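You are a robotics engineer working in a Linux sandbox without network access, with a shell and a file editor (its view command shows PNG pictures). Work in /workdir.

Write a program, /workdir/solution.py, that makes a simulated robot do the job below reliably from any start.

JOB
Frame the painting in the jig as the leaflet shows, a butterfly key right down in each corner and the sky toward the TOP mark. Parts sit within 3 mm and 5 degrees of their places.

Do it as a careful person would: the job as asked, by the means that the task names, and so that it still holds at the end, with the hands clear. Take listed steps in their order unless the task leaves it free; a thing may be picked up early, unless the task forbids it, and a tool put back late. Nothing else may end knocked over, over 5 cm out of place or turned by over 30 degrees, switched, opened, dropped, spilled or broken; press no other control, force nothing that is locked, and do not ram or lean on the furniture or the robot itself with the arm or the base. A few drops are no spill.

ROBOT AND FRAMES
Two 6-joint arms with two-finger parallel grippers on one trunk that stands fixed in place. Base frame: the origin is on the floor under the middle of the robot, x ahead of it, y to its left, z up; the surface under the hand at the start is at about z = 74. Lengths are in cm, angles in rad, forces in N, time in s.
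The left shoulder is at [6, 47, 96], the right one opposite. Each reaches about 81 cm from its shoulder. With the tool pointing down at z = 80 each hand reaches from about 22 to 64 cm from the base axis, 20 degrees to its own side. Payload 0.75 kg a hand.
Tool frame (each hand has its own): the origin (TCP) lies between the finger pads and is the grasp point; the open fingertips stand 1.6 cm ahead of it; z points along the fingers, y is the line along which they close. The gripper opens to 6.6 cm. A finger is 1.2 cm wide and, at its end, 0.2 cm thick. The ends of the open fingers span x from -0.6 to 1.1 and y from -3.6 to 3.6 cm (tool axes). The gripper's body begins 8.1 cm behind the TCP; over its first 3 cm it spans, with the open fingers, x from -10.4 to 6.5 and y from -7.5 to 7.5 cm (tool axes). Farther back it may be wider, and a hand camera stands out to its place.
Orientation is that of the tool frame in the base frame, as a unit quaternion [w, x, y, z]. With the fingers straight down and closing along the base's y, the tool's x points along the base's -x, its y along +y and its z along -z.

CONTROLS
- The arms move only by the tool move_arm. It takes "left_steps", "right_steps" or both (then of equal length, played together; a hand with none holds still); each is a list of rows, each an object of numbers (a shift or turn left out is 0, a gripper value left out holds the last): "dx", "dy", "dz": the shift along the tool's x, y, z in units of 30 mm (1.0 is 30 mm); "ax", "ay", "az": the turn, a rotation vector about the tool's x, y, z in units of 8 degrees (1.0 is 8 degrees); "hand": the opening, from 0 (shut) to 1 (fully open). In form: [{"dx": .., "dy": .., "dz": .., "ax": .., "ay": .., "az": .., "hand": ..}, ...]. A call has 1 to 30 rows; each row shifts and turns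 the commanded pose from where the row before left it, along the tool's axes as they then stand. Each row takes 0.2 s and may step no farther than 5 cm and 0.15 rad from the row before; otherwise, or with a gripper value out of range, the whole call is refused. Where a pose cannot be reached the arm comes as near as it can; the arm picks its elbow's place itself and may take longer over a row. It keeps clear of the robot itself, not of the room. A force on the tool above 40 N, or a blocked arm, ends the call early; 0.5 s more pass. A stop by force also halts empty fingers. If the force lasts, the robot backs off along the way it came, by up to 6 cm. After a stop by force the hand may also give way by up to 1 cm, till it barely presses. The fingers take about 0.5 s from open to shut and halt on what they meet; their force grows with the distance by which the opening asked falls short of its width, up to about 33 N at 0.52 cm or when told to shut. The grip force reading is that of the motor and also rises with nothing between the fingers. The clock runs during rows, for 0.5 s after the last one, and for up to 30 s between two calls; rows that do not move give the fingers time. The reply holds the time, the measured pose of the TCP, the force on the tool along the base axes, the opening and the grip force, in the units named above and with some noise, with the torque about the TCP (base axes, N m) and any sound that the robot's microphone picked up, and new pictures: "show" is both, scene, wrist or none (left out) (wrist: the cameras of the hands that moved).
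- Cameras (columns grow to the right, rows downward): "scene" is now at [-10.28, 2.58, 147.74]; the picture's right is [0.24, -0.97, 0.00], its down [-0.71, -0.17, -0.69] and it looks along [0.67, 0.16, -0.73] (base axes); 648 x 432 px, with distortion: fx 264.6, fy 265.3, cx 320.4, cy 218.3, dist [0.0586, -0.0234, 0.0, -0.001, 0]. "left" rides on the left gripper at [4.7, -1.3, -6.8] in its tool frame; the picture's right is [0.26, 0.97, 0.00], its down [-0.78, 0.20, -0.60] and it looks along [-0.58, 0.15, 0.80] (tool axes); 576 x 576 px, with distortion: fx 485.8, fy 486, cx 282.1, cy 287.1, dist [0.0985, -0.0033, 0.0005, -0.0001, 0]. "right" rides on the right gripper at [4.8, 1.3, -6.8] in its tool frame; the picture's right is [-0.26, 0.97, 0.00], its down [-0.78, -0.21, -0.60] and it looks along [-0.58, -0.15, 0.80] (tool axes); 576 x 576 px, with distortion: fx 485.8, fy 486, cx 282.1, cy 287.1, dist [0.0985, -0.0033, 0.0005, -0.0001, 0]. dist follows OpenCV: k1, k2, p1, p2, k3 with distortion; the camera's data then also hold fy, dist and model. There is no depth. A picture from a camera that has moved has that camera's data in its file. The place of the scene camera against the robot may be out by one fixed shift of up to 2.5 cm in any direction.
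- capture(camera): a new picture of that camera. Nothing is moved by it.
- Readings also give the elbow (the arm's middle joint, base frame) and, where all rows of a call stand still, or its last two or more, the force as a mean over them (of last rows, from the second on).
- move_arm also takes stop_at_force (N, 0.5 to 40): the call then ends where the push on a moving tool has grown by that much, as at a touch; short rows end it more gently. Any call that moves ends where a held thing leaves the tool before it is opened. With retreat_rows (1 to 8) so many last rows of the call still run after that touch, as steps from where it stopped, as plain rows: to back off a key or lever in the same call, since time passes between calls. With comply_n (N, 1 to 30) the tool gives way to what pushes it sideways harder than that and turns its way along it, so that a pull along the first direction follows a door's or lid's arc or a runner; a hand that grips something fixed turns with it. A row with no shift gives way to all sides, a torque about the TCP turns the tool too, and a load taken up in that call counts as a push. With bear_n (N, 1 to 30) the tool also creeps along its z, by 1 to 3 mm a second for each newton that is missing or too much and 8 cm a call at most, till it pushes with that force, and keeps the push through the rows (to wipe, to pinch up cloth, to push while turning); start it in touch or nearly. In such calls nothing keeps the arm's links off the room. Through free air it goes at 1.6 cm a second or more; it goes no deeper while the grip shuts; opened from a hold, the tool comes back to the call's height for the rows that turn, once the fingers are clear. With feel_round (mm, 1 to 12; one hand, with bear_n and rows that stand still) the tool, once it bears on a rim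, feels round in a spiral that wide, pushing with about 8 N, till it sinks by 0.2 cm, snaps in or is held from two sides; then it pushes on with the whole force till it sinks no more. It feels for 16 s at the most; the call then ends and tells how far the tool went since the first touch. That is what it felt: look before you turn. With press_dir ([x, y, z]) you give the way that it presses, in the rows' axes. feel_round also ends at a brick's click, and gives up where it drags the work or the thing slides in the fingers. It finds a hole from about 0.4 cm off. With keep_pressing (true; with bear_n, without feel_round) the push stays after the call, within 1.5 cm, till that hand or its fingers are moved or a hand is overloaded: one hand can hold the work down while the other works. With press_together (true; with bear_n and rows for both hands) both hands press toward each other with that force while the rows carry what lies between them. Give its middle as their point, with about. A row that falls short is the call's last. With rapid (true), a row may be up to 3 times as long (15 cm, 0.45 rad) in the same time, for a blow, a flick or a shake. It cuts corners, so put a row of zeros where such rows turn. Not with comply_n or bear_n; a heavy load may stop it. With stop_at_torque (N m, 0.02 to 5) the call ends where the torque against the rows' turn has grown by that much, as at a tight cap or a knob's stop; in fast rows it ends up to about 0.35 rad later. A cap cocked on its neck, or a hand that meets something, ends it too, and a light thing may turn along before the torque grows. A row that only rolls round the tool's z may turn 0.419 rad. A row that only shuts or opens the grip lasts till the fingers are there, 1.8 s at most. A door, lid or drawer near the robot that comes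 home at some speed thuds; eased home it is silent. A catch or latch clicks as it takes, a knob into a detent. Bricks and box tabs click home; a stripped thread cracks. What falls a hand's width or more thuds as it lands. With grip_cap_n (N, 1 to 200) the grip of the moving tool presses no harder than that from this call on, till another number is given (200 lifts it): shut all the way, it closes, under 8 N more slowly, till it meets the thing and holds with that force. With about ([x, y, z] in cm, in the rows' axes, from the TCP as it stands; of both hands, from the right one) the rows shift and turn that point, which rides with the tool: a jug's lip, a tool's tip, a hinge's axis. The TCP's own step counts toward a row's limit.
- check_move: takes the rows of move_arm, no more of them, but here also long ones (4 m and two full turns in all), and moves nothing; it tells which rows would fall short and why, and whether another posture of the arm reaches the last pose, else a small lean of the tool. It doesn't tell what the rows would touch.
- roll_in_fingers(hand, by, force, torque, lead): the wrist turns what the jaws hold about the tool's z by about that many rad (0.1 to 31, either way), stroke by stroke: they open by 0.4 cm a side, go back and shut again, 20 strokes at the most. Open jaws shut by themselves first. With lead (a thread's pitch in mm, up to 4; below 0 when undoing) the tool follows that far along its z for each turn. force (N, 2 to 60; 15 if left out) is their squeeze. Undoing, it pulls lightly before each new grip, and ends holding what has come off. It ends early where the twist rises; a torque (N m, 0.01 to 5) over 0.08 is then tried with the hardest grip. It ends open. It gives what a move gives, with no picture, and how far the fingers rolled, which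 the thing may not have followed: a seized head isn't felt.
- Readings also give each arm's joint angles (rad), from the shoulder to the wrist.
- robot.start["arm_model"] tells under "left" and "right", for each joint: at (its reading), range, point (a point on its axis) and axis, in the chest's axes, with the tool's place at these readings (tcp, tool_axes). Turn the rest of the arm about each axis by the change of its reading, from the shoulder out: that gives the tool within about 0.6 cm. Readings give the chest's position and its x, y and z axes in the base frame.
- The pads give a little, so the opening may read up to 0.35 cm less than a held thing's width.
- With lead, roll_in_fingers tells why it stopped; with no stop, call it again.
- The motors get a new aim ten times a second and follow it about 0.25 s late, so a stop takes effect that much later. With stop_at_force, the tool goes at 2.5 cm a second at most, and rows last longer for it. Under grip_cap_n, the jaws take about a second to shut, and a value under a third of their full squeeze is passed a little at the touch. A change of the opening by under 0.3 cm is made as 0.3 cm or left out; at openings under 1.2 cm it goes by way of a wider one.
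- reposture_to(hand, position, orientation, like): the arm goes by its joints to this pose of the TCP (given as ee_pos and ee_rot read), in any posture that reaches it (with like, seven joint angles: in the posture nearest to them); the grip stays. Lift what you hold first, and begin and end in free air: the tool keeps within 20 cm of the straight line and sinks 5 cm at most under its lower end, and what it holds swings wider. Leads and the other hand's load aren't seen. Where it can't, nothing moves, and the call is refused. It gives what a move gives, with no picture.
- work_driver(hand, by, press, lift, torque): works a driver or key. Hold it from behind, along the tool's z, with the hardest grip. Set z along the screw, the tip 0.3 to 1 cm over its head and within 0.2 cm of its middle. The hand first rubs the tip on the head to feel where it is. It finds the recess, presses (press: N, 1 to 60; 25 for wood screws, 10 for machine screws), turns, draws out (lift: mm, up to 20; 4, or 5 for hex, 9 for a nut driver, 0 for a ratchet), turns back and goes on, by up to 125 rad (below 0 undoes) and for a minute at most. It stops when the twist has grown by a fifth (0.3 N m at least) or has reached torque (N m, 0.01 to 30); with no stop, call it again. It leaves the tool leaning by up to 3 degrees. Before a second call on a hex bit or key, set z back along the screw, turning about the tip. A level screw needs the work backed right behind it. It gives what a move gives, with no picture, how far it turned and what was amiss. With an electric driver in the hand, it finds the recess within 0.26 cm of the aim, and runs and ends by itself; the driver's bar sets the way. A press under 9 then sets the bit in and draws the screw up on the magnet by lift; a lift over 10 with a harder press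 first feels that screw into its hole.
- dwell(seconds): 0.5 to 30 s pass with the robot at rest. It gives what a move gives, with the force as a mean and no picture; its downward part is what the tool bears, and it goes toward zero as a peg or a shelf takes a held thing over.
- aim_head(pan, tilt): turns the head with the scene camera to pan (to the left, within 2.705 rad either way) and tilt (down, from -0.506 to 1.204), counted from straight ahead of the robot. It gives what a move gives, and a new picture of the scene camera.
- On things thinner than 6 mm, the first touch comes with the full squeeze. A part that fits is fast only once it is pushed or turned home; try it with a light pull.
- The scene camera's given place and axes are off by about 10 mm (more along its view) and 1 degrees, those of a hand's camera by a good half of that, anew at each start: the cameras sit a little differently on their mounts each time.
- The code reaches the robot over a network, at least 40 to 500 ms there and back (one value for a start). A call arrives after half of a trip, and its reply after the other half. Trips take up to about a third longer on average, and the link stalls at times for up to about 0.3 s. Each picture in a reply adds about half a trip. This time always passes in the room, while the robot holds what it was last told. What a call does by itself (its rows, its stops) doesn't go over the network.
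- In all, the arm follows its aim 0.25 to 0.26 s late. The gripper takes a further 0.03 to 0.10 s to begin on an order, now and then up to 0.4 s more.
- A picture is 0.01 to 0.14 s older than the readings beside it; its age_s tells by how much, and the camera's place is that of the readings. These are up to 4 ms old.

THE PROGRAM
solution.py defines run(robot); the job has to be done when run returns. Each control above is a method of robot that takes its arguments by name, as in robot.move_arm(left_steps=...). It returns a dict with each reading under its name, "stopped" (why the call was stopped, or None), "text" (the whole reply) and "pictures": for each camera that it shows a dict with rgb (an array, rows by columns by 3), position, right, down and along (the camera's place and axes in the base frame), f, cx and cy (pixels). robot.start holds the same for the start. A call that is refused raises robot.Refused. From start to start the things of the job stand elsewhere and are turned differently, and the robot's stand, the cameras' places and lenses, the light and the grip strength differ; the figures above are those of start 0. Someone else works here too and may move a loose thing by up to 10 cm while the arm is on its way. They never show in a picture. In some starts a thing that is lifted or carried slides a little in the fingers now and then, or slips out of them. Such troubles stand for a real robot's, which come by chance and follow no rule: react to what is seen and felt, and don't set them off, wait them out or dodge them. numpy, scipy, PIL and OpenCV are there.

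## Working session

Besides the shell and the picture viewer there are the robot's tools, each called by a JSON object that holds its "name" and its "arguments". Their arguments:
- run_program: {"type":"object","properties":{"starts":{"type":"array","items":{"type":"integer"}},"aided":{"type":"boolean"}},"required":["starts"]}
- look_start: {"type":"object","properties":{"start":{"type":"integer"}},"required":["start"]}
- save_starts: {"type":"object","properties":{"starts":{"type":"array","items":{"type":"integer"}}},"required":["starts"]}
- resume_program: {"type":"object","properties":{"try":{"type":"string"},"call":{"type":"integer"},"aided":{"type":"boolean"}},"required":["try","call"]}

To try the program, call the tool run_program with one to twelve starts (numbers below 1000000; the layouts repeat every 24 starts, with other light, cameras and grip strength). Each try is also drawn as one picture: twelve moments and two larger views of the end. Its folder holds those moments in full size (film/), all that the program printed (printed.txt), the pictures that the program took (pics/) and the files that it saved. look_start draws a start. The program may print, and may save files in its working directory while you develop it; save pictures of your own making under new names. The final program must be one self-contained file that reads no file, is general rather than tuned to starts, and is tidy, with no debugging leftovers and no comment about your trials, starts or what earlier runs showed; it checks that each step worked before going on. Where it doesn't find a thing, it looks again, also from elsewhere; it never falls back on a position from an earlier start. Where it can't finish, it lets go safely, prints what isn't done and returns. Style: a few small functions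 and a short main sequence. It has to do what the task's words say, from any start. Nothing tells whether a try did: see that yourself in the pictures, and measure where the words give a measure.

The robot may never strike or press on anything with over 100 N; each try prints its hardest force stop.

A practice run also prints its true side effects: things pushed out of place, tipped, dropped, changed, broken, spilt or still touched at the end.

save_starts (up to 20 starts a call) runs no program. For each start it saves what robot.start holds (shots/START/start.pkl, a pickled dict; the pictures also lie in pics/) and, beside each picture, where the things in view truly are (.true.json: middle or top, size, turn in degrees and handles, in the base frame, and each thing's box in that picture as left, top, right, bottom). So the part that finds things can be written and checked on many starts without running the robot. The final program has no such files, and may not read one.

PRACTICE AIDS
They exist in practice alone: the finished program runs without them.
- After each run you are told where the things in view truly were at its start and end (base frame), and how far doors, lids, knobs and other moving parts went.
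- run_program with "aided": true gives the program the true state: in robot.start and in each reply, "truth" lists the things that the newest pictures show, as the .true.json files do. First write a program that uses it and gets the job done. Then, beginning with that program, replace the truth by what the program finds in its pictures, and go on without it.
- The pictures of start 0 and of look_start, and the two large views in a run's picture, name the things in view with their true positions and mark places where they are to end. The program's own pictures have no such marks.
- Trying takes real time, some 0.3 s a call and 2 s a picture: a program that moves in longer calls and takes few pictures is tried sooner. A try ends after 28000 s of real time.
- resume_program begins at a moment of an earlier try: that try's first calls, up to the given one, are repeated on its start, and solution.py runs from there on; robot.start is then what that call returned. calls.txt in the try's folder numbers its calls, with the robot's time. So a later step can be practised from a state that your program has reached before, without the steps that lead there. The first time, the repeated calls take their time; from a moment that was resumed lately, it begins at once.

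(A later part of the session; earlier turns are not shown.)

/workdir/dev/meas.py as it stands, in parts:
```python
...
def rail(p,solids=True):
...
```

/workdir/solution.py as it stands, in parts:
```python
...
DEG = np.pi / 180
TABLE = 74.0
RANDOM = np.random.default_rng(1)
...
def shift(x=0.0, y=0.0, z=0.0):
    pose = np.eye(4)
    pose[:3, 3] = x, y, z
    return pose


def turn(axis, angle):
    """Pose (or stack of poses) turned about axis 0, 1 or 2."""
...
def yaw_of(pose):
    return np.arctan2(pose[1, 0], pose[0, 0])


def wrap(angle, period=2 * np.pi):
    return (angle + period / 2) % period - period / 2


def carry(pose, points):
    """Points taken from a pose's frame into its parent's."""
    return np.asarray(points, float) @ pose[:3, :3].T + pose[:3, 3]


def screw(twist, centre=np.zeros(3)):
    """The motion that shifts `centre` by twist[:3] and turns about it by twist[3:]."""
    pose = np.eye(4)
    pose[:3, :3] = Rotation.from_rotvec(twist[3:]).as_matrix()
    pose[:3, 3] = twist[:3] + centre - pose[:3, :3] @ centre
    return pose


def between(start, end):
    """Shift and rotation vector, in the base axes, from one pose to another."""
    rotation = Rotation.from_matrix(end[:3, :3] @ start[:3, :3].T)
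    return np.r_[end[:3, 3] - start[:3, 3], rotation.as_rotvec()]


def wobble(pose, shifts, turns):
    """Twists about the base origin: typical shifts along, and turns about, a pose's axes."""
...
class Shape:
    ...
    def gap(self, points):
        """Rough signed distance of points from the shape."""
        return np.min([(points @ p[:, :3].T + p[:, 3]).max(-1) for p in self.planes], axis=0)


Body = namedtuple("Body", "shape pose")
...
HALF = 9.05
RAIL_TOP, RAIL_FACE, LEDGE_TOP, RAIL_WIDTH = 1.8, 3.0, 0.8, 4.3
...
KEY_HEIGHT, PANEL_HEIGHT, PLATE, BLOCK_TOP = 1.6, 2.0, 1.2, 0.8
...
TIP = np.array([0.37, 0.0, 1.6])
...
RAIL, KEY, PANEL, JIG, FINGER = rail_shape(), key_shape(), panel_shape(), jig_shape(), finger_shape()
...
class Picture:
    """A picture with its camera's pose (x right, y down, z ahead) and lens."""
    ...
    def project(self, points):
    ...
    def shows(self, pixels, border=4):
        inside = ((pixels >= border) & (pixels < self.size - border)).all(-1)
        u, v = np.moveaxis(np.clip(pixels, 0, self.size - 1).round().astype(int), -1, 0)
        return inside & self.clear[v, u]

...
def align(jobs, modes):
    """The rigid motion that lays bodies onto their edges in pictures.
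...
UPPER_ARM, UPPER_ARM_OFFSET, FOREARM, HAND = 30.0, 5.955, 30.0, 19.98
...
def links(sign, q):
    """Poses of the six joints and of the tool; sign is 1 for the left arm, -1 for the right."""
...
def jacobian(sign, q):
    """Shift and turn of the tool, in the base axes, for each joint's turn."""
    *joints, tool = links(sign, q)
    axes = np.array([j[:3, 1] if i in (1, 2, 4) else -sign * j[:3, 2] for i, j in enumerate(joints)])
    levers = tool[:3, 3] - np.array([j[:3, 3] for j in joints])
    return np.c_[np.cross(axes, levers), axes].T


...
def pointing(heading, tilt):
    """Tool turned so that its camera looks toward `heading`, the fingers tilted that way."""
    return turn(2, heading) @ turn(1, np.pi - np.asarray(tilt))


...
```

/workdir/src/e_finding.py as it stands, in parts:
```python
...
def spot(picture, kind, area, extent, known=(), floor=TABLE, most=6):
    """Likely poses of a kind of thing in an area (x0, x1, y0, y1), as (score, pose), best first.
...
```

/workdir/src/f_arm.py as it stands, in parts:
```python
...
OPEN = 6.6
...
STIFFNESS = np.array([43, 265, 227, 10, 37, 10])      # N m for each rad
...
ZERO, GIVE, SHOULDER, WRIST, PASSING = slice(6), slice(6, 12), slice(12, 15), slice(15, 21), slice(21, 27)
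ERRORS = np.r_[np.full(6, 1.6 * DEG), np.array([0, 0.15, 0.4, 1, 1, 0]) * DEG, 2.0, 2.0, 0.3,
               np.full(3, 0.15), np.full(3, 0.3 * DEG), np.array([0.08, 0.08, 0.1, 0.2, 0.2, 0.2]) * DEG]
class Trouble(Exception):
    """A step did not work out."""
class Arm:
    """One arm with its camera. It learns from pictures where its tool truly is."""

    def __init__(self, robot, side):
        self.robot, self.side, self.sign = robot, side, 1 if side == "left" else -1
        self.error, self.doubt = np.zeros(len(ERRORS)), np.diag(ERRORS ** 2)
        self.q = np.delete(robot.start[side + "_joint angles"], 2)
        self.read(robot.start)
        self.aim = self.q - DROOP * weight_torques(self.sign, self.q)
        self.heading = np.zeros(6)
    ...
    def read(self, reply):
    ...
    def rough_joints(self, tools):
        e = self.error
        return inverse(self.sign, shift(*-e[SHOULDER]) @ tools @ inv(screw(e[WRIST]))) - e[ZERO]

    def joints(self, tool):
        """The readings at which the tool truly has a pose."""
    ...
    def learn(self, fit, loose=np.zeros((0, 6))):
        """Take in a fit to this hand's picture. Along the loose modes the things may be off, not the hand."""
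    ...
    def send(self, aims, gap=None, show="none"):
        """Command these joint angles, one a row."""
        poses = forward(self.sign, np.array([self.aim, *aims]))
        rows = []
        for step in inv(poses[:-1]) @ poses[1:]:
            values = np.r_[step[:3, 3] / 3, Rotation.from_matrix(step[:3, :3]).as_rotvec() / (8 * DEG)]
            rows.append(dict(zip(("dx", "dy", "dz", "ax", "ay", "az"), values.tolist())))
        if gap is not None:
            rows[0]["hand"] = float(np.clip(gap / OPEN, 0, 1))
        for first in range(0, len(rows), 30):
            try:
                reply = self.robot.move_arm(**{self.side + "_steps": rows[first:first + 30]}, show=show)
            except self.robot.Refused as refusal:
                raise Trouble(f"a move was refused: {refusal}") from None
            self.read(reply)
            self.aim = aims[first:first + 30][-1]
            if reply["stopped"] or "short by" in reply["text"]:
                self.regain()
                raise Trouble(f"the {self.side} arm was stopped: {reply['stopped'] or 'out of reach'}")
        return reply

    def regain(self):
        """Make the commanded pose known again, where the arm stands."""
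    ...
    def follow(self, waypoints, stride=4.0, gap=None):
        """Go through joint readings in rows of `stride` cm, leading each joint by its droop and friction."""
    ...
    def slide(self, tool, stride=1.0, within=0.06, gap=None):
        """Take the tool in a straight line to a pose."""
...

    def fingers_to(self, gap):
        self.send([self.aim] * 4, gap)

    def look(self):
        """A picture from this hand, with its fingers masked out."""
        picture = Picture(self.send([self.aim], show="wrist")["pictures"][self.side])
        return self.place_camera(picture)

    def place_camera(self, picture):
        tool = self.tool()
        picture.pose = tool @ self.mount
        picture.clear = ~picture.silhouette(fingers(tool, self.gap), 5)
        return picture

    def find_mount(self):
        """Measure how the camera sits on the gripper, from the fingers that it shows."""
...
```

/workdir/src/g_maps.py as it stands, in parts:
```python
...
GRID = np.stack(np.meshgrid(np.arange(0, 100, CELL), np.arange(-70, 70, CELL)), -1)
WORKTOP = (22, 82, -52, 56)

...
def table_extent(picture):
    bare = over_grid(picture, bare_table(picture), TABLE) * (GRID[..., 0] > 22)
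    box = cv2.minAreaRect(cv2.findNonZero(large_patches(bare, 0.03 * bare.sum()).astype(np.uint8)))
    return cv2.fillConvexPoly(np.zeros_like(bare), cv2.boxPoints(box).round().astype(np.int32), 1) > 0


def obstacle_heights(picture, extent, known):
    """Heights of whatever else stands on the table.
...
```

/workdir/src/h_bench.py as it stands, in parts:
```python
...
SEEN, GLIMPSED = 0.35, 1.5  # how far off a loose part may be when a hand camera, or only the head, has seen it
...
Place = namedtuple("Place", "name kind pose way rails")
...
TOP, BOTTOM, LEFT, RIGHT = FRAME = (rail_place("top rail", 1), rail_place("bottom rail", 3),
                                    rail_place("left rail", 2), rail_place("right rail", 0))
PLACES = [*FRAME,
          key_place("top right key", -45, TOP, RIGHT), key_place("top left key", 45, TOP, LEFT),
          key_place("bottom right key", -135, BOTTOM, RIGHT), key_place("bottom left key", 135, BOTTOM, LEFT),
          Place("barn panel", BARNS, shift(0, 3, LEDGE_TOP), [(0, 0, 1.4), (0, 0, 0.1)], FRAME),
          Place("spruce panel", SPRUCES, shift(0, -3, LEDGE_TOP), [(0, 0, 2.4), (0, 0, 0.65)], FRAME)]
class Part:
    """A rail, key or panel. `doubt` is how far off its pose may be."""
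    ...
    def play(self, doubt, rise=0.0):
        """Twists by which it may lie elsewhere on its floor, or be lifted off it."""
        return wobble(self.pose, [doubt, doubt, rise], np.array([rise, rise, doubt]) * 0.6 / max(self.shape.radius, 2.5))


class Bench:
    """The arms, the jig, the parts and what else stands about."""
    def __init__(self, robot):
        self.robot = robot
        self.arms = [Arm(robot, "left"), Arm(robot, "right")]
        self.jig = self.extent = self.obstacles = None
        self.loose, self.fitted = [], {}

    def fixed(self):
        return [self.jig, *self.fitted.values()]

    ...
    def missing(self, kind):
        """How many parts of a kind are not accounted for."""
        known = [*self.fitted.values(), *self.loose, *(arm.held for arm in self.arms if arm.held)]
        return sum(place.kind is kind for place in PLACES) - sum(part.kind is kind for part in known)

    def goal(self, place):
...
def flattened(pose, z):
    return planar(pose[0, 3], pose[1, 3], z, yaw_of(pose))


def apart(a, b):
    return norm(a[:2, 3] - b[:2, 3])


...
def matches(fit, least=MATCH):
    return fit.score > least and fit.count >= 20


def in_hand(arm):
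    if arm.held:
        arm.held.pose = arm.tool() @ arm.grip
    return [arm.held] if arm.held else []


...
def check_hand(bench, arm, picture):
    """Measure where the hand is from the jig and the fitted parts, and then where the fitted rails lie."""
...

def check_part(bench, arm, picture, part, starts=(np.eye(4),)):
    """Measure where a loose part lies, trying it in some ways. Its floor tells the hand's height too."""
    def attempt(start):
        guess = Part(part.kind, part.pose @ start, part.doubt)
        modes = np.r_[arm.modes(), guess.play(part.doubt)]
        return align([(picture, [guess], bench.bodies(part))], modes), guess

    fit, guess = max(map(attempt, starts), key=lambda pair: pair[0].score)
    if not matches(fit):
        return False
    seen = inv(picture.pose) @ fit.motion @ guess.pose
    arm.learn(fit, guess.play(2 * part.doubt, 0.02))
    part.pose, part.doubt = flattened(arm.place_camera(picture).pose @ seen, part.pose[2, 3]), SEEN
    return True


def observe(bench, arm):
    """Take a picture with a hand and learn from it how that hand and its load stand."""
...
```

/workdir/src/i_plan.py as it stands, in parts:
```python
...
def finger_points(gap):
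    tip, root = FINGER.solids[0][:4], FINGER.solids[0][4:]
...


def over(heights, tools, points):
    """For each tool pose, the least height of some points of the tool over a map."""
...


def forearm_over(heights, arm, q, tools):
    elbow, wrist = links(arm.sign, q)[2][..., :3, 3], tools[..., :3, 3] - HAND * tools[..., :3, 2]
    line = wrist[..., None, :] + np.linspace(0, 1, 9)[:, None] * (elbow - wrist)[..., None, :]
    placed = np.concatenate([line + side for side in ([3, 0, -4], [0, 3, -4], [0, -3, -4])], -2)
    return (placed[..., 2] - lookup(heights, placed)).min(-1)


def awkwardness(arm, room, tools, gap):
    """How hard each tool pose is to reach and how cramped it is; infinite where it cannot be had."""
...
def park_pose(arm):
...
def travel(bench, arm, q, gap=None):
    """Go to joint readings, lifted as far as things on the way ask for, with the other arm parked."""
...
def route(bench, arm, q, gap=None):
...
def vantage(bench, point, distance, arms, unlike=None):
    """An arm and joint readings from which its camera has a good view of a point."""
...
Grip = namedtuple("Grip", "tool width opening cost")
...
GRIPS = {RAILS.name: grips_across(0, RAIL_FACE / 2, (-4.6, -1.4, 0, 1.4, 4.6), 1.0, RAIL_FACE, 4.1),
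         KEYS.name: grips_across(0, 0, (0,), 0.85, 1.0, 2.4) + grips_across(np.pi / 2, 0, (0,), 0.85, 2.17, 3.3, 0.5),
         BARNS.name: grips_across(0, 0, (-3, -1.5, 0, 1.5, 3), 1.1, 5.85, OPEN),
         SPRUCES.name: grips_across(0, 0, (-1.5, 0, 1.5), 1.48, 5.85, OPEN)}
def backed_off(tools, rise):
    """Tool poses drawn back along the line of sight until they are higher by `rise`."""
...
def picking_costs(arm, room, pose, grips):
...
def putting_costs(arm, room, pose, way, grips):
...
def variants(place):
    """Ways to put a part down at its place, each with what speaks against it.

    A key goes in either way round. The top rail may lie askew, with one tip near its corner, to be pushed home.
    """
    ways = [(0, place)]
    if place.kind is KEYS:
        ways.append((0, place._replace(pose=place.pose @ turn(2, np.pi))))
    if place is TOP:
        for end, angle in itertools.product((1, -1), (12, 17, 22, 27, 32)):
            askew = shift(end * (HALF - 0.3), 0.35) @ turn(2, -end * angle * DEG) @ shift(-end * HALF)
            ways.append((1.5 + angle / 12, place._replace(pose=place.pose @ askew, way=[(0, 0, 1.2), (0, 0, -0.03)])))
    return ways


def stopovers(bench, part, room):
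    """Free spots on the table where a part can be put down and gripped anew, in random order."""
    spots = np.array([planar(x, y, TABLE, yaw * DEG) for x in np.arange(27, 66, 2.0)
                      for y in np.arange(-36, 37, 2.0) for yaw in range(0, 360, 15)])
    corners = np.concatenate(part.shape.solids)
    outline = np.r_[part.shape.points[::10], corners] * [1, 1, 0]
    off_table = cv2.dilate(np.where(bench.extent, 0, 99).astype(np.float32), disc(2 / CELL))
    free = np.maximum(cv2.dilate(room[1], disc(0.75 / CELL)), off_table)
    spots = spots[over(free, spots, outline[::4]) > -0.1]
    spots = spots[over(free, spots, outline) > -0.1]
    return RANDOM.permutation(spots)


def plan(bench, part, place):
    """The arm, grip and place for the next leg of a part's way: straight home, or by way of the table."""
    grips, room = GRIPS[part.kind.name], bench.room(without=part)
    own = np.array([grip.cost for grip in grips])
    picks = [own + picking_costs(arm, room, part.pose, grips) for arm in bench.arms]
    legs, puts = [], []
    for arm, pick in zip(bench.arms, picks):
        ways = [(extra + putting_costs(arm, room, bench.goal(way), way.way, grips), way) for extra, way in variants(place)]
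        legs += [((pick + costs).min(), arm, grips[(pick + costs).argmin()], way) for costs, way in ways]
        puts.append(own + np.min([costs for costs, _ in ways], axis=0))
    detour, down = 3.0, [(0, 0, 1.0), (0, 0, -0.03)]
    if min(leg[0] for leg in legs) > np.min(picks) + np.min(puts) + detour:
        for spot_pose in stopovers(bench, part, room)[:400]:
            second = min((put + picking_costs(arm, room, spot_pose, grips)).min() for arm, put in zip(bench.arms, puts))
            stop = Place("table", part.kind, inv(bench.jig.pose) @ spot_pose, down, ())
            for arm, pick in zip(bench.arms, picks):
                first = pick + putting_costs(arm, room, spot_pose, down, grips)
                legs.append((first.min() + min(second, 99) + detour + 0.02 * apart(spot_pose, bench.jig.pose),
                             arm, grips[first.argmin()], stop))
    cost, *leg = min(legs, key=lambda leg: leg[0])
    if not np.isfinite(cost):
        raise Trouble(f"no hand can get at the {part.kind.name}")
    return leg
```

```bash
cd /workdir; cat > src/j_search.py <<'E'
# ---------------------------------------------------------------- searching

KINDS = (BARNS, SPRUCES, RAILS, KEYS)
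LIKELY = {BARNS.name: 0.45, SPRUCES.name: 0.42, RAILS.name: 0.55, KEYS.name: 0.45}  # least score of a hint
TURNS = {RAILS.name: (np.eye(4), shift(y=3.8) @ turn(2, np.pi)), KEYS.name: turn(2, np.arange(6) * 30 * DEG)}


def round_about(point, reach):
    return point[0] - reach, point[0] + reach, point[1] - reach, point[1] + reach


def quartered(count):
    """The jig given some quarter turns about the middle of its plate."""
    return shift(0.9) @ turn(2, count * np.pi / 2) @ shift(-0.9)


def find_jig(picture, area, extent):
    """The jig's pose as a picture shows it, or None."""
    guess = spot(picture, JIGS, area, extent, floor=TABLE + PLATE, most=1)[0][1]
    tries = []
    for pose in (guess @ quartered(count) for count in range(4)):
        modes = np.r_[wobble(pose, [0.8, 0.8, 0], [0, 0, 3 * DEG]), wobble(picture.pose, 1.0, 1.2 * DEG)]
        fit = align([(picture, [Body(JIG, pose)], [])], modes)
        tries.append((fit.score + 0.04 * pose[0, 0], fit, pose))
    _, fit, pose = max(tries, key=lambda t: t[0])
    return fit.motion @ pose if matches(fit, 0.3) else None


def head_picture(bench):
    for arm in bench.arms:
        route(bench, arm, park_pose(arm))
    picture = Picture(bench.robot.aim_head(pan=0.0, tilt=0.85)["pictures"]["scene"])
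    picture.pose = bench.head_fix @ picture.pose
    return picture


def survey(bench, picture):
    """Note from the head's picture where parts seem to lie and what else stands about."""
    bench.loose = [part for part in bench.loose if part.doubt <= SEEN]
    bench.extent = area = table_extent(picture)
    for kind in KINDS:
        if kind is KEYS:
            bench.obstacles = obstacle_heights(picture, bench.extent, bench.bodies())
            area = area & (bench.obstacles < TABLE + 0.5)
        for _ in range(bench.missing(kind) + 2 * (kind is KEYS and bench.missing(kind) > 0)):
            score, pose = spot(picture, kind, WORKTOP, area, bench.bodies(), most=1)[0]
            if score > LIKELY[kind.name]:
                bench.loose.append(Part(kind, pose, GLIMPSED))


def meet_jig(bench, arm):
    """Let an arm learn from two or more views of the jig where it stands toward it."""
    views, last = 0, None
    for _ in range(6):
        last = vantage(bench, bench.jig.pose[:3, 3], 36 - 8 * (views > 0), [arm], last)[1]
        travel(bench, arm, last, OPEN)
        picture = arm.look()
        if not views:
            seen = find_jig(picture, round_about(bench.jig.pose[:2, 3], 12), bench.extent | True)
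            if seen is None:
                continue
            count = round(wrap(yaw_of(seen) - yaw_of(bench.jig.pose)) / (np.pi / 2))
            bench.jig = Body(JIG, bench.jig.pose @ quartered(count))
            arm.learn(align_from(picture, bench.jig, seen))
            arm.place_camera(picture)
        views += check_hand(bench, arm, picture)
        if views == 2:
            return
    raise Trouble(f"the {arm.side} hand does not make out the jig")


def align_from(picture, body, seen):
    """The fit of a body that is known to show at about some other pose."""
    fit = align([(picture, [Body(body.shape, seen)], [])], wobble(seen, 0.2, 0.5 * DEG))
    return fit._replace(motion=fit.motion @ seen @ inv(body.pose), weight=fit.weight / 100)


def get_bearings(bench):
    for arm in bench.arms:
        arm.regain()
        arm.find_mount()
    for _ in range(3):
        picture = head_picture(bench)
        seen = find_jig(picture, WORKTOP, table_extent(picture))
        if seen is not None:
            break
    else:
        raise Trouble("the jig is not to be seen")
    bench.jig = Body(JIG, flattened(seen, TABLE + PLATE))
    bench.head_fix = bench.jig.pose @ inv(seen)
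    picture.pose = bench.head_fix @ picture.pose
    survey(bench, picture)
    for arm in bench.arms:
        meet_jig(bench, arm)


def inspect(bench, point, distance=25):
    """Look at a spot with a hand, and note afresh all parts that lie in full view."""
    arm, q = vantage(bench, (*point[:2], TABLE), distance, bench.arms)
    travel(bench, arm, q, OPEN)
    picture = observe(bench, arm)

    def in_view(part):
        return picture.shows(picture.project(carry(part.pose, part.shape.points)), 12).mean() > 0.8

    bench.loose = [part for part in bench.loose if not in_view(part)]
    for kind in KINDS:
        known = [body for body in bench.bodies() if getattr(body, "doubt", 0) <= SEEN]
        for score, pose in spot(picture, kind, round_about(point, 0.7 * distance), bench.extent, known, most=4):
            part = Part(kind, pose, 1.0)
            if score > 0.8 * LIKELY[kind.name] and in_view(part) and not any(overlap(part, b) for b in known):
                hints = [b for b in bench.loose if b.doubt > SEEN and (overlap(part, b) or overlap(b, part))]
                bench.loose = [b for b in bench.loose if b not in hints]
                found = check_part(bench, arm, picture, part, TURNS.get(kind.name, [np.eye(4)]))
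                bench.loose += [part] if found else hints
                known += [part] * found


def overlap(part, body):
    """Whether the middle of a part lies over another body."""
    middle = carry(inv(body.pose) @ part.pose, part.shape.points.mean(0))
    return body.shape.gap(middle * [1, 1, 0]) < 0.5


def find(bench, kind):
    """The loose parts of a kind: by the hints at hand, else by a new survey, else by looking everywhere."""
    def seen():
        return [part for part in bench.loose if part.kind is kind and part.doubt <= SEEN]

    sweep = sorted(itertools.product((35, 51, 67), range(-36, 37, 18)), key=lambda p: norm(p - bench.lost_at))
    for search in ["hints", "survey", *sweep]:
        if search == "survey":
            survey(bench, head_picture(bench))
        elif search != "hints":
            inspect(bench, search, 30)
        for hint in [part for part in bench.loose if part.kind is kind and part.doubt > SEEN]:
            if hint in bench.loose and bench.missing(kind) > 0:
                inspect(bench, carry(hint.pose, hint.shape.points.mean(0)), 20 if kind is KEYS else 27)
        if seen():
            return seen()
    raise Trouble(f"no {kind.name} is to be found")


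E
cat > src/k_skills.py <<'E'
# ---------------------------------------------------------------- picking and putting

def pick(bench, arm, part, grip):
    """Take a part, looking twice on the way down, and lift it."""
    def tool(rise):
        return backed_off(part.pose @ grip.tool, rise)

    travel(bench, arm, arm.joints(tool(6.5)), OPEN)
    for rise in (3.2, part.shape.points[:, 2].max() - 0.6):
        picture, before = observe(bench, arm), part.pose
        if not check_part(bench, arm, picture, part):
            bench.lose(part)
            raise Trouble(f"the {part.kind.name} is not where it was")
        if apart(before, part.pose) > 2 or abs(wrap(yaw_of(before) - yaw_of(part.pose))) > 15 * DEG:
            raise Trouble(f"the {part.kind.name} has moved")
        arm.slide(tool(rise), within=0.15 if rise > 3 else 0.05, gap=None if rise > 3 else grip.opening)
    arm.slide(tool(0), 0.6)
    arm.fingers_to(0)
    if not -0.45 < arm.gap - grip.width < 0.35:
        arm.fingers_to(grip.opening)
        arm.slide(shift(z=3) @ arm.tool(), within=0.3)
        raise Trouble(f"the grip on the {part.kind.name} failed")
    bench.loose.remove(part)
    arm.held, arm.grip = part, inv(arm.tool()) @ part.pose
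    arm.slide(shift(z=3) @ arm.tool(), within=0.3)


def put(bench, arm, place):
    """Bring the held part in along its way, watching both it and its place, and let go of it."""
    def tool(offset):
        return bench.goal(place) @ shift(*offset) @ inv(arm.grip)

    part, first = arm.held, place.way[0]
    exact = place.name != "table"
    observe(bench, arm)
    travel(bench, arm, arm.joints(tool(np.add(first, (0, 0, 2.5)))))
    for _ in range(4 if exact else 1):
        observe(bench, arm)
        if norm(between(part.pose, bench.goal(place) @ shift(*first)) * [1, 1, 0.5, 3, 3, 6]) < 0.12:
            break
        arm.slide(tool(first), within=0.04)
    for offset in place.way[1:]:
        arm.slide(tool(offset), 0.4)
    let_go(bench, arm)


def let_go(bench, arm):
    """Open the fingers a little and draw them up."""
    part, = in_hand(arm)
    arm.fingers_to(min(arm.gap + 1.1, OPEN))
    arm.held = None
    bench.loose.append(part)
    arm.slide(shift(z=3) @ arm.tool(), within=0.3)


# ---------------------------------------------------------------- pushing and pressing

def prods(steepness):
    """Orientations of the shut fingers, with the tip at the origin, and what speaks against each."""
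    heading, lean, roll = (v.ravel() * DEG for v in np.meshgrid(
        np.arange(0, 360, 15), (0, 8, 16, 24, 30, 36, 42), np.arange(0, 360, 90)))
    tools = pointing(heading, lean) @ turn(2, roll)
    view = np.arccos(-(tools[:, :3, :3] @ [-0.6, 0, 0.8])[:, 2])
    tools = tools @ shift(*-TIP)
    tools[:, 2, 3] -= over(np.zeros((1, 1)), tools, finger_points(0))
    return tools, steepness * (lean / (30 * DEG)) ** 2 + view / (40 * DEG)


def best_prod(bench, part, spots, tools, costs):
    """The arm and orientation that suit best to bring the fingertips to all of some spots."""
    room, choices = bench.room(without=part), []
    poses = np.array([shift(*point) @ tools for point in spots])
    for arm in bench.arms:
        total = costs + awkwardness(arm, room, poses, 0).max(0)
        total += 0.15 * np.nan_to_num(np.abs(arm.rough_joints(poses[0]) - arm.q).sum(1))
        choices.append((total.min(), arm, tools[total.argmin()]))
    cost, arm, tool = min(choices, key=lambda choice: choice[0])
    if not np.isfinite(cost):
        raise Trouble(f"no hand can get at the {part.kind.name} to push it")
    return arm, tool


def press(bench, part, place, spot_on_part, force):
    """Press a part straight down with the shut fingertips."""
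    def top():
        return carry(part.pose, spot_on_part)

    arm, tool = best_prod(bench, part, [top() + (0, 0, 3.5), top() + (0, 0, 0.1)], *prods(2))
    travel(bench, arm, arm.joints(shift(z=3.5) @ shift(*top()) @ tool), 0)
    observe(bench, arm)
    corner = carry(tool, finger_points(0))
    lowest = corner[corner[:, 2] < 0.08].mean(0)
    above = shift(*top() - lowest) @ tool
    arm.slide(shift(z=0.4) @ above)
    sink = carry(bench.goal(place), spot_on_part)[2] - top()[2]
    arm.bear(shift(z=min(sink, 0)) @ above, carry(inv(tool), lowest), force)
    arm.slide(shift(z=3) @ above, within=0.3)
    return arm


def push_rail(bench, rail, place):
    """Slide a rail toward its place with the shut fingertips: on its inner face, or endwise on a mitre."""
    goal = bench.goal(place)
    tips = carry(inv(goal) @ rail.pose, [(-HALF, 0, 0), (HALF, 0, 0)])
    if tips[:, 1].max() > 0.15:
        end = 1 if tips[1, 1] > tips[0, 1] else -1
        face, normal = np.array([1.3 * end, RAIL_FACE, 1.0]), np.array([0, 1, 0])
    else:
        end = np.sign(tips[:, 0].sum())
        face, normal = np.array([6.65 * end, 2.4, 1.0]), np.array([end, 1, 0]) / np.sqrt(2)
    pivot = np.array([-end * HALF, 0, 0])

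    def stages():
        """The rail's poses as it swings home about the tip that is nearer to its place."""
        swing = np.r_[carry(goal, pivot) - carry(rail.pose, pivot), 0, 0, wrap(yaw_of(goal) - yaw_of(rail.pose))]
        return [screw(swing * share, carry(rail.pose, pivot)) @ rail.pose for share in np.linspace(0, 1, 5)]

    def touching(pose, tool, clear=0.0):
        blade, outward = carry(tool, finger_points(0)), pose[:3, :3] @ normal
        low = blade[blade[:, 2] < 0.7]
        contact = low[(low @ outward).argmin()] * [1, 1, 0]
        return shift(*carry(pose, face) - contact + clear * outward) @ tool

    tools, costs = prods(0.5)
    spots = [carry(stages()[0], face + normal) + (0, 0, 3), *(carry(pose, face + 0.3 * normal) for pose in stages()[::2])]
    arm, tool = best_prod(bench, rail, spots, tools, costs + 3 * np.abs(tools[:, 2, 0]))
    travel(bench, arm, arm.joints(shift(z=3) @ touching(rail.pose, tool, 0.5)), 0)
    observe(bench, arm)
    arm.slide(touching(rail.pose, tool, 0.5))
    for pose in stages()[1:]:
        arm.slide(touching(pose, tool), 0.4, 0.1)
    if normal[0] == 0:
        arm.slide(touching(goal, tool, -0.2), 0.4, 0.15)
    arm.slide(touching(goal, tool, 0.3), within=0.2)
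    arm.slide(shift(z=3) @ arm.tool(), within=0.3)
    return arm


def locate(bench, arm, part, doubt):
    """Measure in full how a part lies in the jig: from where the hand is, else from farther off."""
    for distance in (None, 16, 24):
        if distance:
            arm, q = vantage(bench, carry(part.pose, part.shape.points.mean(0)), distance, bench.arms, arm.q)
            travel(bench, arm, q, OPEN)
        elif arm.gap < OPEN - 0.3:
            arm.fingers_to(OPEN)
        picture = observe(bench, arm)
        fit = align([(picture, [part], bench.bodies(part))], part.play(doubt, 0.3))
        if picture.sees_jig and matches(fit):
            part.pose = fit.motion @ part.pose
            return True
    return False


def misfit(bench, part, place):
    """How far a part's worst corner is beside its place, and how far above it."""
    goal, corners = bench.goal(place), np.concatenate(part.shape.solids)
    if part.kind is KEYS and abs(wrap(yaw_of(goal) - yaw_of(part.pose))) > np.pi / 2:
        goal = goal @ turn(2, np.pi)
    off = carry(part.pose, corners) - carry(goal, corners)
    return norm(off[:, :2], axis=1).max(), off[:, 2].max()


def seat(bench, arm, part, place):
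    """Push or press a part that has been put in the jig until it sits right."""
    pressed, doubt = 0, 0.2
    for _ in range(6):
        if not locate(bench, arm, part, doubt):
            break
        beside, above = misfit(bench, part, place)
        if part.kind is RAILS and above < 0.3:
            part.pose = flattened(part.pose, bench.jig.pose[2, 3])
            if beside < 0.24:
                return True
            if place not in (TOP, BOTTOM):
                break
            arm, doubt = push_rail(bench, part, place), 0.5
            part.pose = bench.goal(place)
        elif beside < 0.24 and above < 0.17 and (pressed or part.kind is not KEYS):
            return True
        elif beside < 0.45 and pressed < 3:
            pressed += 1
            top = np.array([0, 1.5 * (part.kind is RAILS), part.shape.points[:, 2].max()])
            arm = press(bench, part, place, top, 10 + 8 * pressed)
        else:
            break
    return False


E
cat > src/z_main.py <<'E'
# ---------------------------------------------------------------- the job

def recover(bench):
    """After trouble, leave both hands empty and clear of things."""
    for arm in bench.arms:
        if arm.held and arm.gap < 0.5:
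            bench.lose(*in_hand(arm))
            arm.held = None
        elif arm.held:
            put(bench, arm, set_aside(bench, arm))


def fill(bench, place):
    """Get a part to one place and see that it sits right, trying anew after any trouble."""
    for _ in range(8):
        try:
            recover(bench)
            part, arm, grip, way = choose(bench, place)
            pick(bench, arm, part, grip)
            put(bench, arm, way)
            if way.name == "table":
                part.pose = bench.goal(way)
                continue
            bench.loose.remove(part)
            bench.fitted[place.name] = part
            if seat(bench, arm, part, place):
                return
            raise Trouble("it does not sit right")
        except Trouble as trouble:
            print(f"{place.name}: {trouble}")
    raise Trouble(f"the {place.name} could not be fitted")


def run(robot):
    bench = Bench(robot)
    try:
        get_bearings(bench)
        for place in PLACES:
            fill(bench, place)
    except Trouble as trouble:
        print("Stopped:", trouble)
    for arm in bench.arms:
        route(bench, arm, park_pose(arm))
E
python3 - <<'E'
import re
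p='/workdir/src/'
s=open(p+'i_plan.py').read()
a=s.index('def plan(')
s=s[:a]+'''SET_DOWN = [(0, 0, 1.0), (0, 0, -0.03)]
DETOUR = 3.0  # what speaks against putting a part down on the way


def legs(bench, part, place, detours):
    """Possible next legs of a part's way, straight home or by way of the table, as (cost, part, arm, grip, place)."""
    grips, room = GRIPS[part.kind.name], bench.room(without=part)
    own = np.array([grip.cost for grip in grips])
    picks, puts = [own + picking_costs(arm, room, part.pose, grips) for arm in bench.arms], []
    for arm, pick_costs in zip(bench.arms, picks):
        ways = [(extra + putting_costs(arm, room, bench.goal(way), way.way, grips), way) for extra, way in variants(place)]
        puts.append(own + np.min([costs for costs, _ in ways], axis=0))
        for costs, way in ways:
            yield (pick_costs + costs).min(), part, arm, grips[(pick_costs + costs).argmin()], way
    for stop in stopovers(bench, part, room)[:detours * np.isfinite(np.min(picks))]:
        pose = bench.goal(stop)
        second = min((costs + picking_costs(arm, room, pose, grips)).min() for arm, costs in zip(bench.arms, puts))
        for arm, pick_costs in zip(bench.arms, picks):
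            first = pick_costs + putting_costs(arm, room, pose, stop.way, grips)
            yield first.min() + min(second, 99) + DETOUR, part, arm, grips[first.argmin()], stop


def plan(bench, parts, place):
    """The part, arm, grip and place of the best next leg."""
    for detours, good_enough in ((0, 7), (250, np.inf)):
        cost, *leg = min((leg for part in parts for leg in legs(bench, part, place, detours)), key=lambda leg: leg[0])
        if cost < good_enough:
            return leg
    raise Trouble(f"no hand can get at the {place.kind.name}")


def set_aside(bench, arm):
    """The nearest free spot on the table where an arm can put down what it holds."""
    room, grip = bench.room(), Grip(inv(arm.grip), arm.gap, OPEN, 0)
    stops = stopovers(bench, arm.held, room)[:600]
    return min(stops, key=lambda stop: putting_costs(arm, room, bench.goal(stop), stop.way, [grip])[0]
               + 0.05 * apart(bench.goal(stop), arm.tool()))


'''
s=s.replace('''    return RANDOM.permutation(spots)
''','''    return [Place("table", part.kind, pose, SET_DOWN, ()) for pose in inv(bench.jig.pose) @ RANDOM.permutation(spots)[:600]]
''')
s=s.replace("    elbow, wrist = links(arm.sign, q)[2][..., :3, 3], tools[..., :3, 3] - HAND * tools[..., :3, 2]\n",
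"    elbow = links(arm.sign, q)[2][..., :3, 3] + arm.error[SHOULDER]\n    wrist = tools[..., :3, 3] - HAND * tools[..., :3, 2]\n")
s=s.replace("    if place is TOP:\n","    if place in (TOP, BOTTOM):\n").replace("place in (TOP, BOTTOM)","place is TOP or place is BOTTOM")
open(p+'i_plan.py','w').write(s)
s=open(p+'k_skills.py').read()
s=s.replace("place not in (TOP, BOTTOM)","place is LEFT or place is RIGHT")
open(p+'k_skills.py','w').write(s)
s=open(p+'z_main.py').read()
s=s.replace("choose(bench, place)","plan(bench, find(bench, place.kind), place)")
open(p+'z_main.py','w').write(s)
s=open(p+'h_bench.py').read()
s=s.replace('''        self.jig = self.extent = self.obstacles = None
        self.loose, self.fitted = [], {}
''','''        self.jig, self.extent, self.head_fix = None, None, np.eye(4)
        self.obstacles = np.full(GRID.shape[:2], TABLE + 16, np.float32)
        self.loose, self.fitted, self.lost_at = [], {}, np.zeros(2)
''').replace("        return [self.jig, *self.fitted.values()]","        return [self.jig, *self.fitted.values()] if self.jig else []")
s=s.replace('''        known = [*self.fitted.values(), *self.loose, *(arm.held for arm in self.arms if arm.held)]
        return sum(place.kind is kind for place in PLACES) - sum(part.kind is kind for part in known)
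''','''        known = [*self.fitted.values(), *(part for part in self.loose if part.doubt <= SEEN)]
        return sum(place.kind is kind for place in PLACES) - sum(part.kind is kind for part in known)

    def lose(self, part):
        """Keep of a part only the hint where it last was."""
        self.lost_at = part.pose[:2, 3]
        self.loose = [other for other in self.loose if other is not part]
        self.loose.append(Part(part.kind, flattened(part.pose, TABLE), GLIMPSED))
''')
open(p+'h_bench.py','w').write(s)
s=open(p+'f_arm.py').read()
s=s.replace('''    def fingers_to(self, gap):''','''    def bear(self, tool, point, force):
        """Go to a pose and press down there with a point of the tool, by aiming beyond it."""
        q = self.joints(tool)
        self.follow([q], 0.3)
        rest, push = self.aim, -0.01 * force * jacobian(self.sign, q, point)[2] / STIFFNESS
        self.send([rest + share * push for share in (0.2, 0.4, 0.6, 0.8, 1, 1, 1)])
        self.send([rest + share * push for share in (0.6, 0.2, 0, 0)])

    def fingers_to(self, gap):''').replace("2.0, 2.0, 0.3,","2.5, 2.5, 0.3,")
open(p+'f_arm.py','w').write(s)
s=open(p+'g_maps.py').read()
s=s.replace("WORKTOP = (22, 82, -52, 56)","WORKTOP = (20, 86, -54, 56)")
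open(p+'g_maps.py','w').write(s)
E
cat > dev/x_debug.py <<'E'
# ---- debugging hooks (never part of the final program)
import pickle, time, traceback, sys, os
np.set_printoptions(precision=2, suppress=True, linewidth=200)
_LOG = open('log.txt', 'w'); _N = {'call': 0, 'pic': 0, 'depth': 0}; _ST = {}
def dbg(*a):
    print('  ' * _N['depth'] + '[%d]' % _N['call'], *a, file=_LOG, flush=True)
def _pl(P): return '(%.2f %.2f %.2f y%.1f t%.1f)' % (*P[:3, 3], yaw_of(P) / DEG, np.arccos(np.clip(abs(P[2, 2]), 0, 1)) / DEG)
class _Robot:
    def __init__(s, r): s._r = r; s.start = r.start; s.Refused = r.Refused
    def __getattr__(s, n):
        f = getattr(s._r, n)
        def g(**k):
            _N['call'] += 1; r = f(**k); _ST['reply'] = r
            if r.get('stopped') or 'short by' in r['text']: dbg('STOP', r.get('stopped'), r['text'][:300].replace('\n', '|'))
            elif 'sound' in r['text'] or 'heard' in r['text']: dbg('SOUND', [l for l in r['text'].split('\n') if 'sound' in l or 'heard' in l])
            if r.get('pictures'): _N['pic'] = _N['call']; _ST['truth'] = r.get('truth')
            return r
        return g
def _wrap(name, before=None, after=None, owner=None):
    f = getattr(owner, name) if owner else globals()[name]
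    def g(*a, **k):
        if before: dbg(name, before(*a, **k))
        _N['depth'] += 1
        try: r = f(*a, **k)
        except Trouble as e: dbg('TROUBLE', e); raise
        finally: _N['depth'] -= 1
        if after:
            t = after(r, *a, **k)
            if t is not None: dbg('=' + name, t)
        return r
    setattr(owner, name, g) if owner else globals().__setitem__(name, g)
_FITS = []
def _shape_name(s): return {id(RAIL): 'R', id(KEY): 'K', id(PANEL): 'P', id(JIG): 'J', id(FINGER): 'F'}[id(s)]
def _after_align(fit, jobs, modes):
    pic, bodies, screens = jobs[0]; c = bodies[0].pose
    d = between(c, fit.motion @ c)
    _FITS.append((_N['pic'], pic.pose.copy(), _ST.get('gap'), [(_shape_name(b.shape), b.pose.copy()) for b in bodies],
                  [(_shape_name(b.shape), b.pose.copy()) for b in screens], modes, tuple(fit), np.packbits(pic.clear)))
    return '%s pic%d s%.2f n%d d%s r%s' % (''.join(_shape_name(b.shape) for b in bodies), _N['pic'], fit.score, fit.count, d[:3], (d[3:] / DEG).round(1))
_wrap('align', None, _after_align)
_wrap('spot', None, lambda r, pic, kind, *a, **k: kind.name + ' ' + ' '.join('%.2f@%.0f,%.0f,%.0f' % (s, *P[:2, 3], yaw_of(P) / DEG) for s, P in r))
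_wrap('slide', None, lambda r, arm, tool, *a, **k: '%s miss %s %s F%s gap %.2f' % (arm.side[0], between(arm.tool(), tool)[:3], (between(arm.tool(), tool)[3:] / DEG).round(1), arm.force.round(0), arm.gap), Arm)
_wrap('bear', lambda arm, tool, p, f: '%s %s' % (f, arm.force), None, Arm)
_wrap('fingers_to', None, lambda r, arm, g: '%.2f -> %.2f' % (g, arm.gap), Arm)
_wrap('route', None, lambda r, b, arm, q, *a: '%s q%s miss %s' % (arm.side[0], q, (1000 * (q - arm.q)).round()))
_wrap('inspect', lambda b, p, *a: np.array(p), lambda r, b, *a: ' '.join('%s%s%s' % (p.kind.name[0], '?' * (p.doubt > SEEN), p.pose[:2, 3].round(1)) for p in b.loose))
_wrap('survey', None, lambda r, b, *a: _pl(b.jig.pose) + ' '.join('%s%s%s' % (p.kind.name[0], '?' * (p.doubt > SEEN), p.pose[:2, 3].round(1)) for p in b.loose))
_wrap('meet_jig', lambda b, arm: arm.side, lambda r, b, arm: '%s %s' % (arm.error[ZERO] / DEG, arm.error[SHOULDER]))
_wrap('pick', lambda b, arm, part, g: '%s %s %s tilt %.0f x %.1f w %.1f' % (arm.side, part.kind.name, _pl(part.pose), -np.arcsin(g.tool[2, 0]) / DEG, carry(g.tool, TIP)[0], g.width))
_wrap('put', lambda b, arm, pl: '%s %s' % (pl.name, _pl(b.goal(pl))))
_wrap('let_go', lambda b, arm: _pl(in_hand(arm)[0].pose))
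_wrap('press', lambda b, p, pl, s, f: f); _wrap('push_rail', lambda b, p, pl: _pl(p.pose))
_wrap('misfit', None, lambda r, b, p, pl: '%s %s off %s' % (np.array(r), _pl(p.pose), _pl(inv(b.goal(pl)) @ p.pose)))
_wrap('check_part', None, lambda r, b, arm, pic, p, *a: '%s %s' % (r, _pl(p.pose)))
def _dump(bench, tag):
    arms = [{k: v for k, v in vars(a).items() if k not in ('robot', 'held')} for a in bench.arms]
    part = lambda p: (p.kind.name, {k: v for k, v in vars(p).items() if k not in ('kind', 'shape')})
    st = dict(arms=arms, jig=bench.jig.pose, extent=np.packbits(bench.extent), obstacles=np.round((bench.obstacles - TABLE) * 5).astype(np.uint8),
              head_fix=bench.head_fix, loose=[part(p) for p in bench.loose], fitted={k: part(p) for k, p in bench.fitted.items()}, call=_N['call'], tag=tag)
    import zlib; open('state_%d.pkz' % _N['call'], 'wb').write(zlib.compress(pickle.dumps(st)))
def _restore(bench, st):
    def part(name, d):
        p = Part({k.name: k for k in KINDS}[name], d['pose'], d['doubt']); vars(p).update(d); return p
    for a, d in zip(bench.arms, st['arms']): vars(a).update(d)
    bench.jig = Body(JIG, st['jig']); bench.extent = np.unpackbits(st['extent']).reshape(GRID.shape[:2]) > 0
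    bench.obstacles = (st['obstacles'] / 5 + TABLE).astype(np.float32); bench.head_fix = st['head_fix']
    bench.loose = [part(*p) for p in st['loose']]; bench.fitted = {k: part(*p) for k, p in st['fitted'].items()}
    _N['call'] = st['call']
_fill = fill
def fill(bench, place):
    if place.name in bench.fitted: return
    if STOP_BEFORE and place.name.startswith(STOP_BEFORE): _dump(bench, place.name); dbg('#### STOP before', place.name); raise Trouble('debug stop')
    _dump(bench, place.name); dbg('#### fill', place.name, 't=%.0f real=%.0f' % (_ST.get('reply', {}).get('clock', 0), time.time() - _ST['t0']))
    _fill(bench, place)
_Bench, _bearings, _run = Bench, get_bearings, run
def get_bearings(bench):
    if RESUME is None: return _bearings(bench)
    import base64, zlib; _restore(bench, pickle.loads(zlib.decompress(base64.b64decode(RESUME))))
def run(robot):
    _ST['t0'] = time.time(); r = _Robot(robot)
    if RESUME is not None:
        blank = dict(rgb=np.zeros((8, 8, 3), np.uint8), position=[0, 0, 0], right=[1, 0, 0], down=[0, 1, 0], along=[0, 0, 1], f=1, cx=1, cy=1)
        r.start = dict(robot.start, pictures={'left': blank, 'right': blank})
    try: _run(r)
    except Exception: traceback.print_exc(file=sys.stdout); traceback.print_exc(file=_LOG)
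    dbg('#### end t=%.0f real=%.0f' % (_ST.get('reply', {}).get('clock', 0), time.time() - _ST['t0']))
    import zlib; open('fits.pkz', 'wb').write(zlib.compress(pickle.dumps(_FITS)))
E
cat > dev/build.py <<'E'
"""build.py [final] [stop=NAME] [resume=STATEFILE] [extra.py]: concatenates src modules (and the debug hooks) into solution.py"""
import glob,sys,os,base64
os.chdir('/workdir')
opt=dict((a.split('=',1)+[1])[:2] for a in sys.argv[1:])
s=''.join(open(f).read() for f in sorted(glob.glob('src/[a-z]_*.py'))).rstrip()+'\n'
if 'final' not in opt:
    blob=base64.b64encode(open(opt['resume'],'rb').read()) if 'resume' in opt else None
    s+='\n\nSTOP_BEFORE = %r\nRESUME = %r\n'%(opt.get('stop'),blob)+open('dev/x_debug.py').read()
    s+=''.join(open(f).read() for f in opt if f.endswith('.py'))
open('solution.py','w').write(s); compile(s,'solution.py','exec')
E
python3 dev/build.py stop=left; python3 -m pyflakes solution.py 2>/dev/null | head
```

```text
(no output)
```

{"name": "run_program", "arguments": {"starts": [12]}}

```text
start 12: the program ran to its end; ended at 236 s after 143 calls; force stops 0; side effects: none; picture: runs/008_start12/film.png
truly, at the start (base frame, cm): walnut rail middle [30.1, 24.8, 74.9], turned 8.0 degrees; butterfly key middle [57.7, -1.5, 74.8], turned 54.0 degrees; walnut rail middle [29.5, 35.1, 74.9], turned 14.0 degrees; butterfly key middle [48.6, -18.4, 74.8], turned -110.0 degrees; walnut rail middle [36.3, 47.3, 74.9], turned 5.0 degrees; butterfly key middle [52.7, -7.0, 74.8], turned 71.0 degrees; walnut rail middle [49.0, 31.3, 74.9], turned -124.0 degrees; butterfly key middle [51.7, -26.0, 74.8], turned 60.0 degrees; barn panel middle [32.5, -25.0, 75.0], turned -44.0 degrees; spruce panel middle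 [34.6, -12.6, 75.0], turned -102.0 degrees; floor slat middle [30.7, 54.3, 74.7], turned -1.0 degrees; floor slat middle [30.7, 60.9, 74.7], turned 1.0 degrees; carrier end middle [46.0, 60.5, 81.5], turned -180.0 degrees; floor slat middle [30.7, 67.5, 74.7], turned 0.0 degrees
truly, at the end (base frame, cm): walnut rail middle [47.2, 8.0, 76.1], turned 90.0 degrees; butterfly key middle [57.7, -1.5, 74.8], turned 54.0 degrees; walnut rail middle [29.5, 35.1, 74.9], turned 14.0 degrees; butterfly key middle [48.6, -18.4, 74.8], turned -110.0 degrees; walnut rail middle [36.3, 47.3, 74.9], turned 5.0 degrees; butterfly key middle [52.7, -7.0, 74.8], turned 71.0 degrees; walnut rail middle [33.2, 8.0, 76.1], turned -90.0 degrees; butterfly key middle [51.7, -26.0, 74.8], turned 60.0 degrees; barn panel middle [32.5, -25.0, 75.0], turned -44.0 degrees; spruce panel middle [34.6, -12.6, 75.0], turned -102.0 degrees; floor slat middle [30.7, 54.3, 74.7], turned -1.0 degrees; floor slat middle [30.7, 60.9, 74.7], turned 1.0 degrees; carrier end middle [46.0, 60.5, 81.5], turned -180.0 degrees; floor slat middle [30.7, 67.5, 74.7], turned 0.0 degrees; bit holder middle [26.7, 75.5, 74.8], turned 0.0 degrees; handle key middle [28.1, 84.2, 77.3], turned 0.0 degrees
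Stopped: debug stop
```

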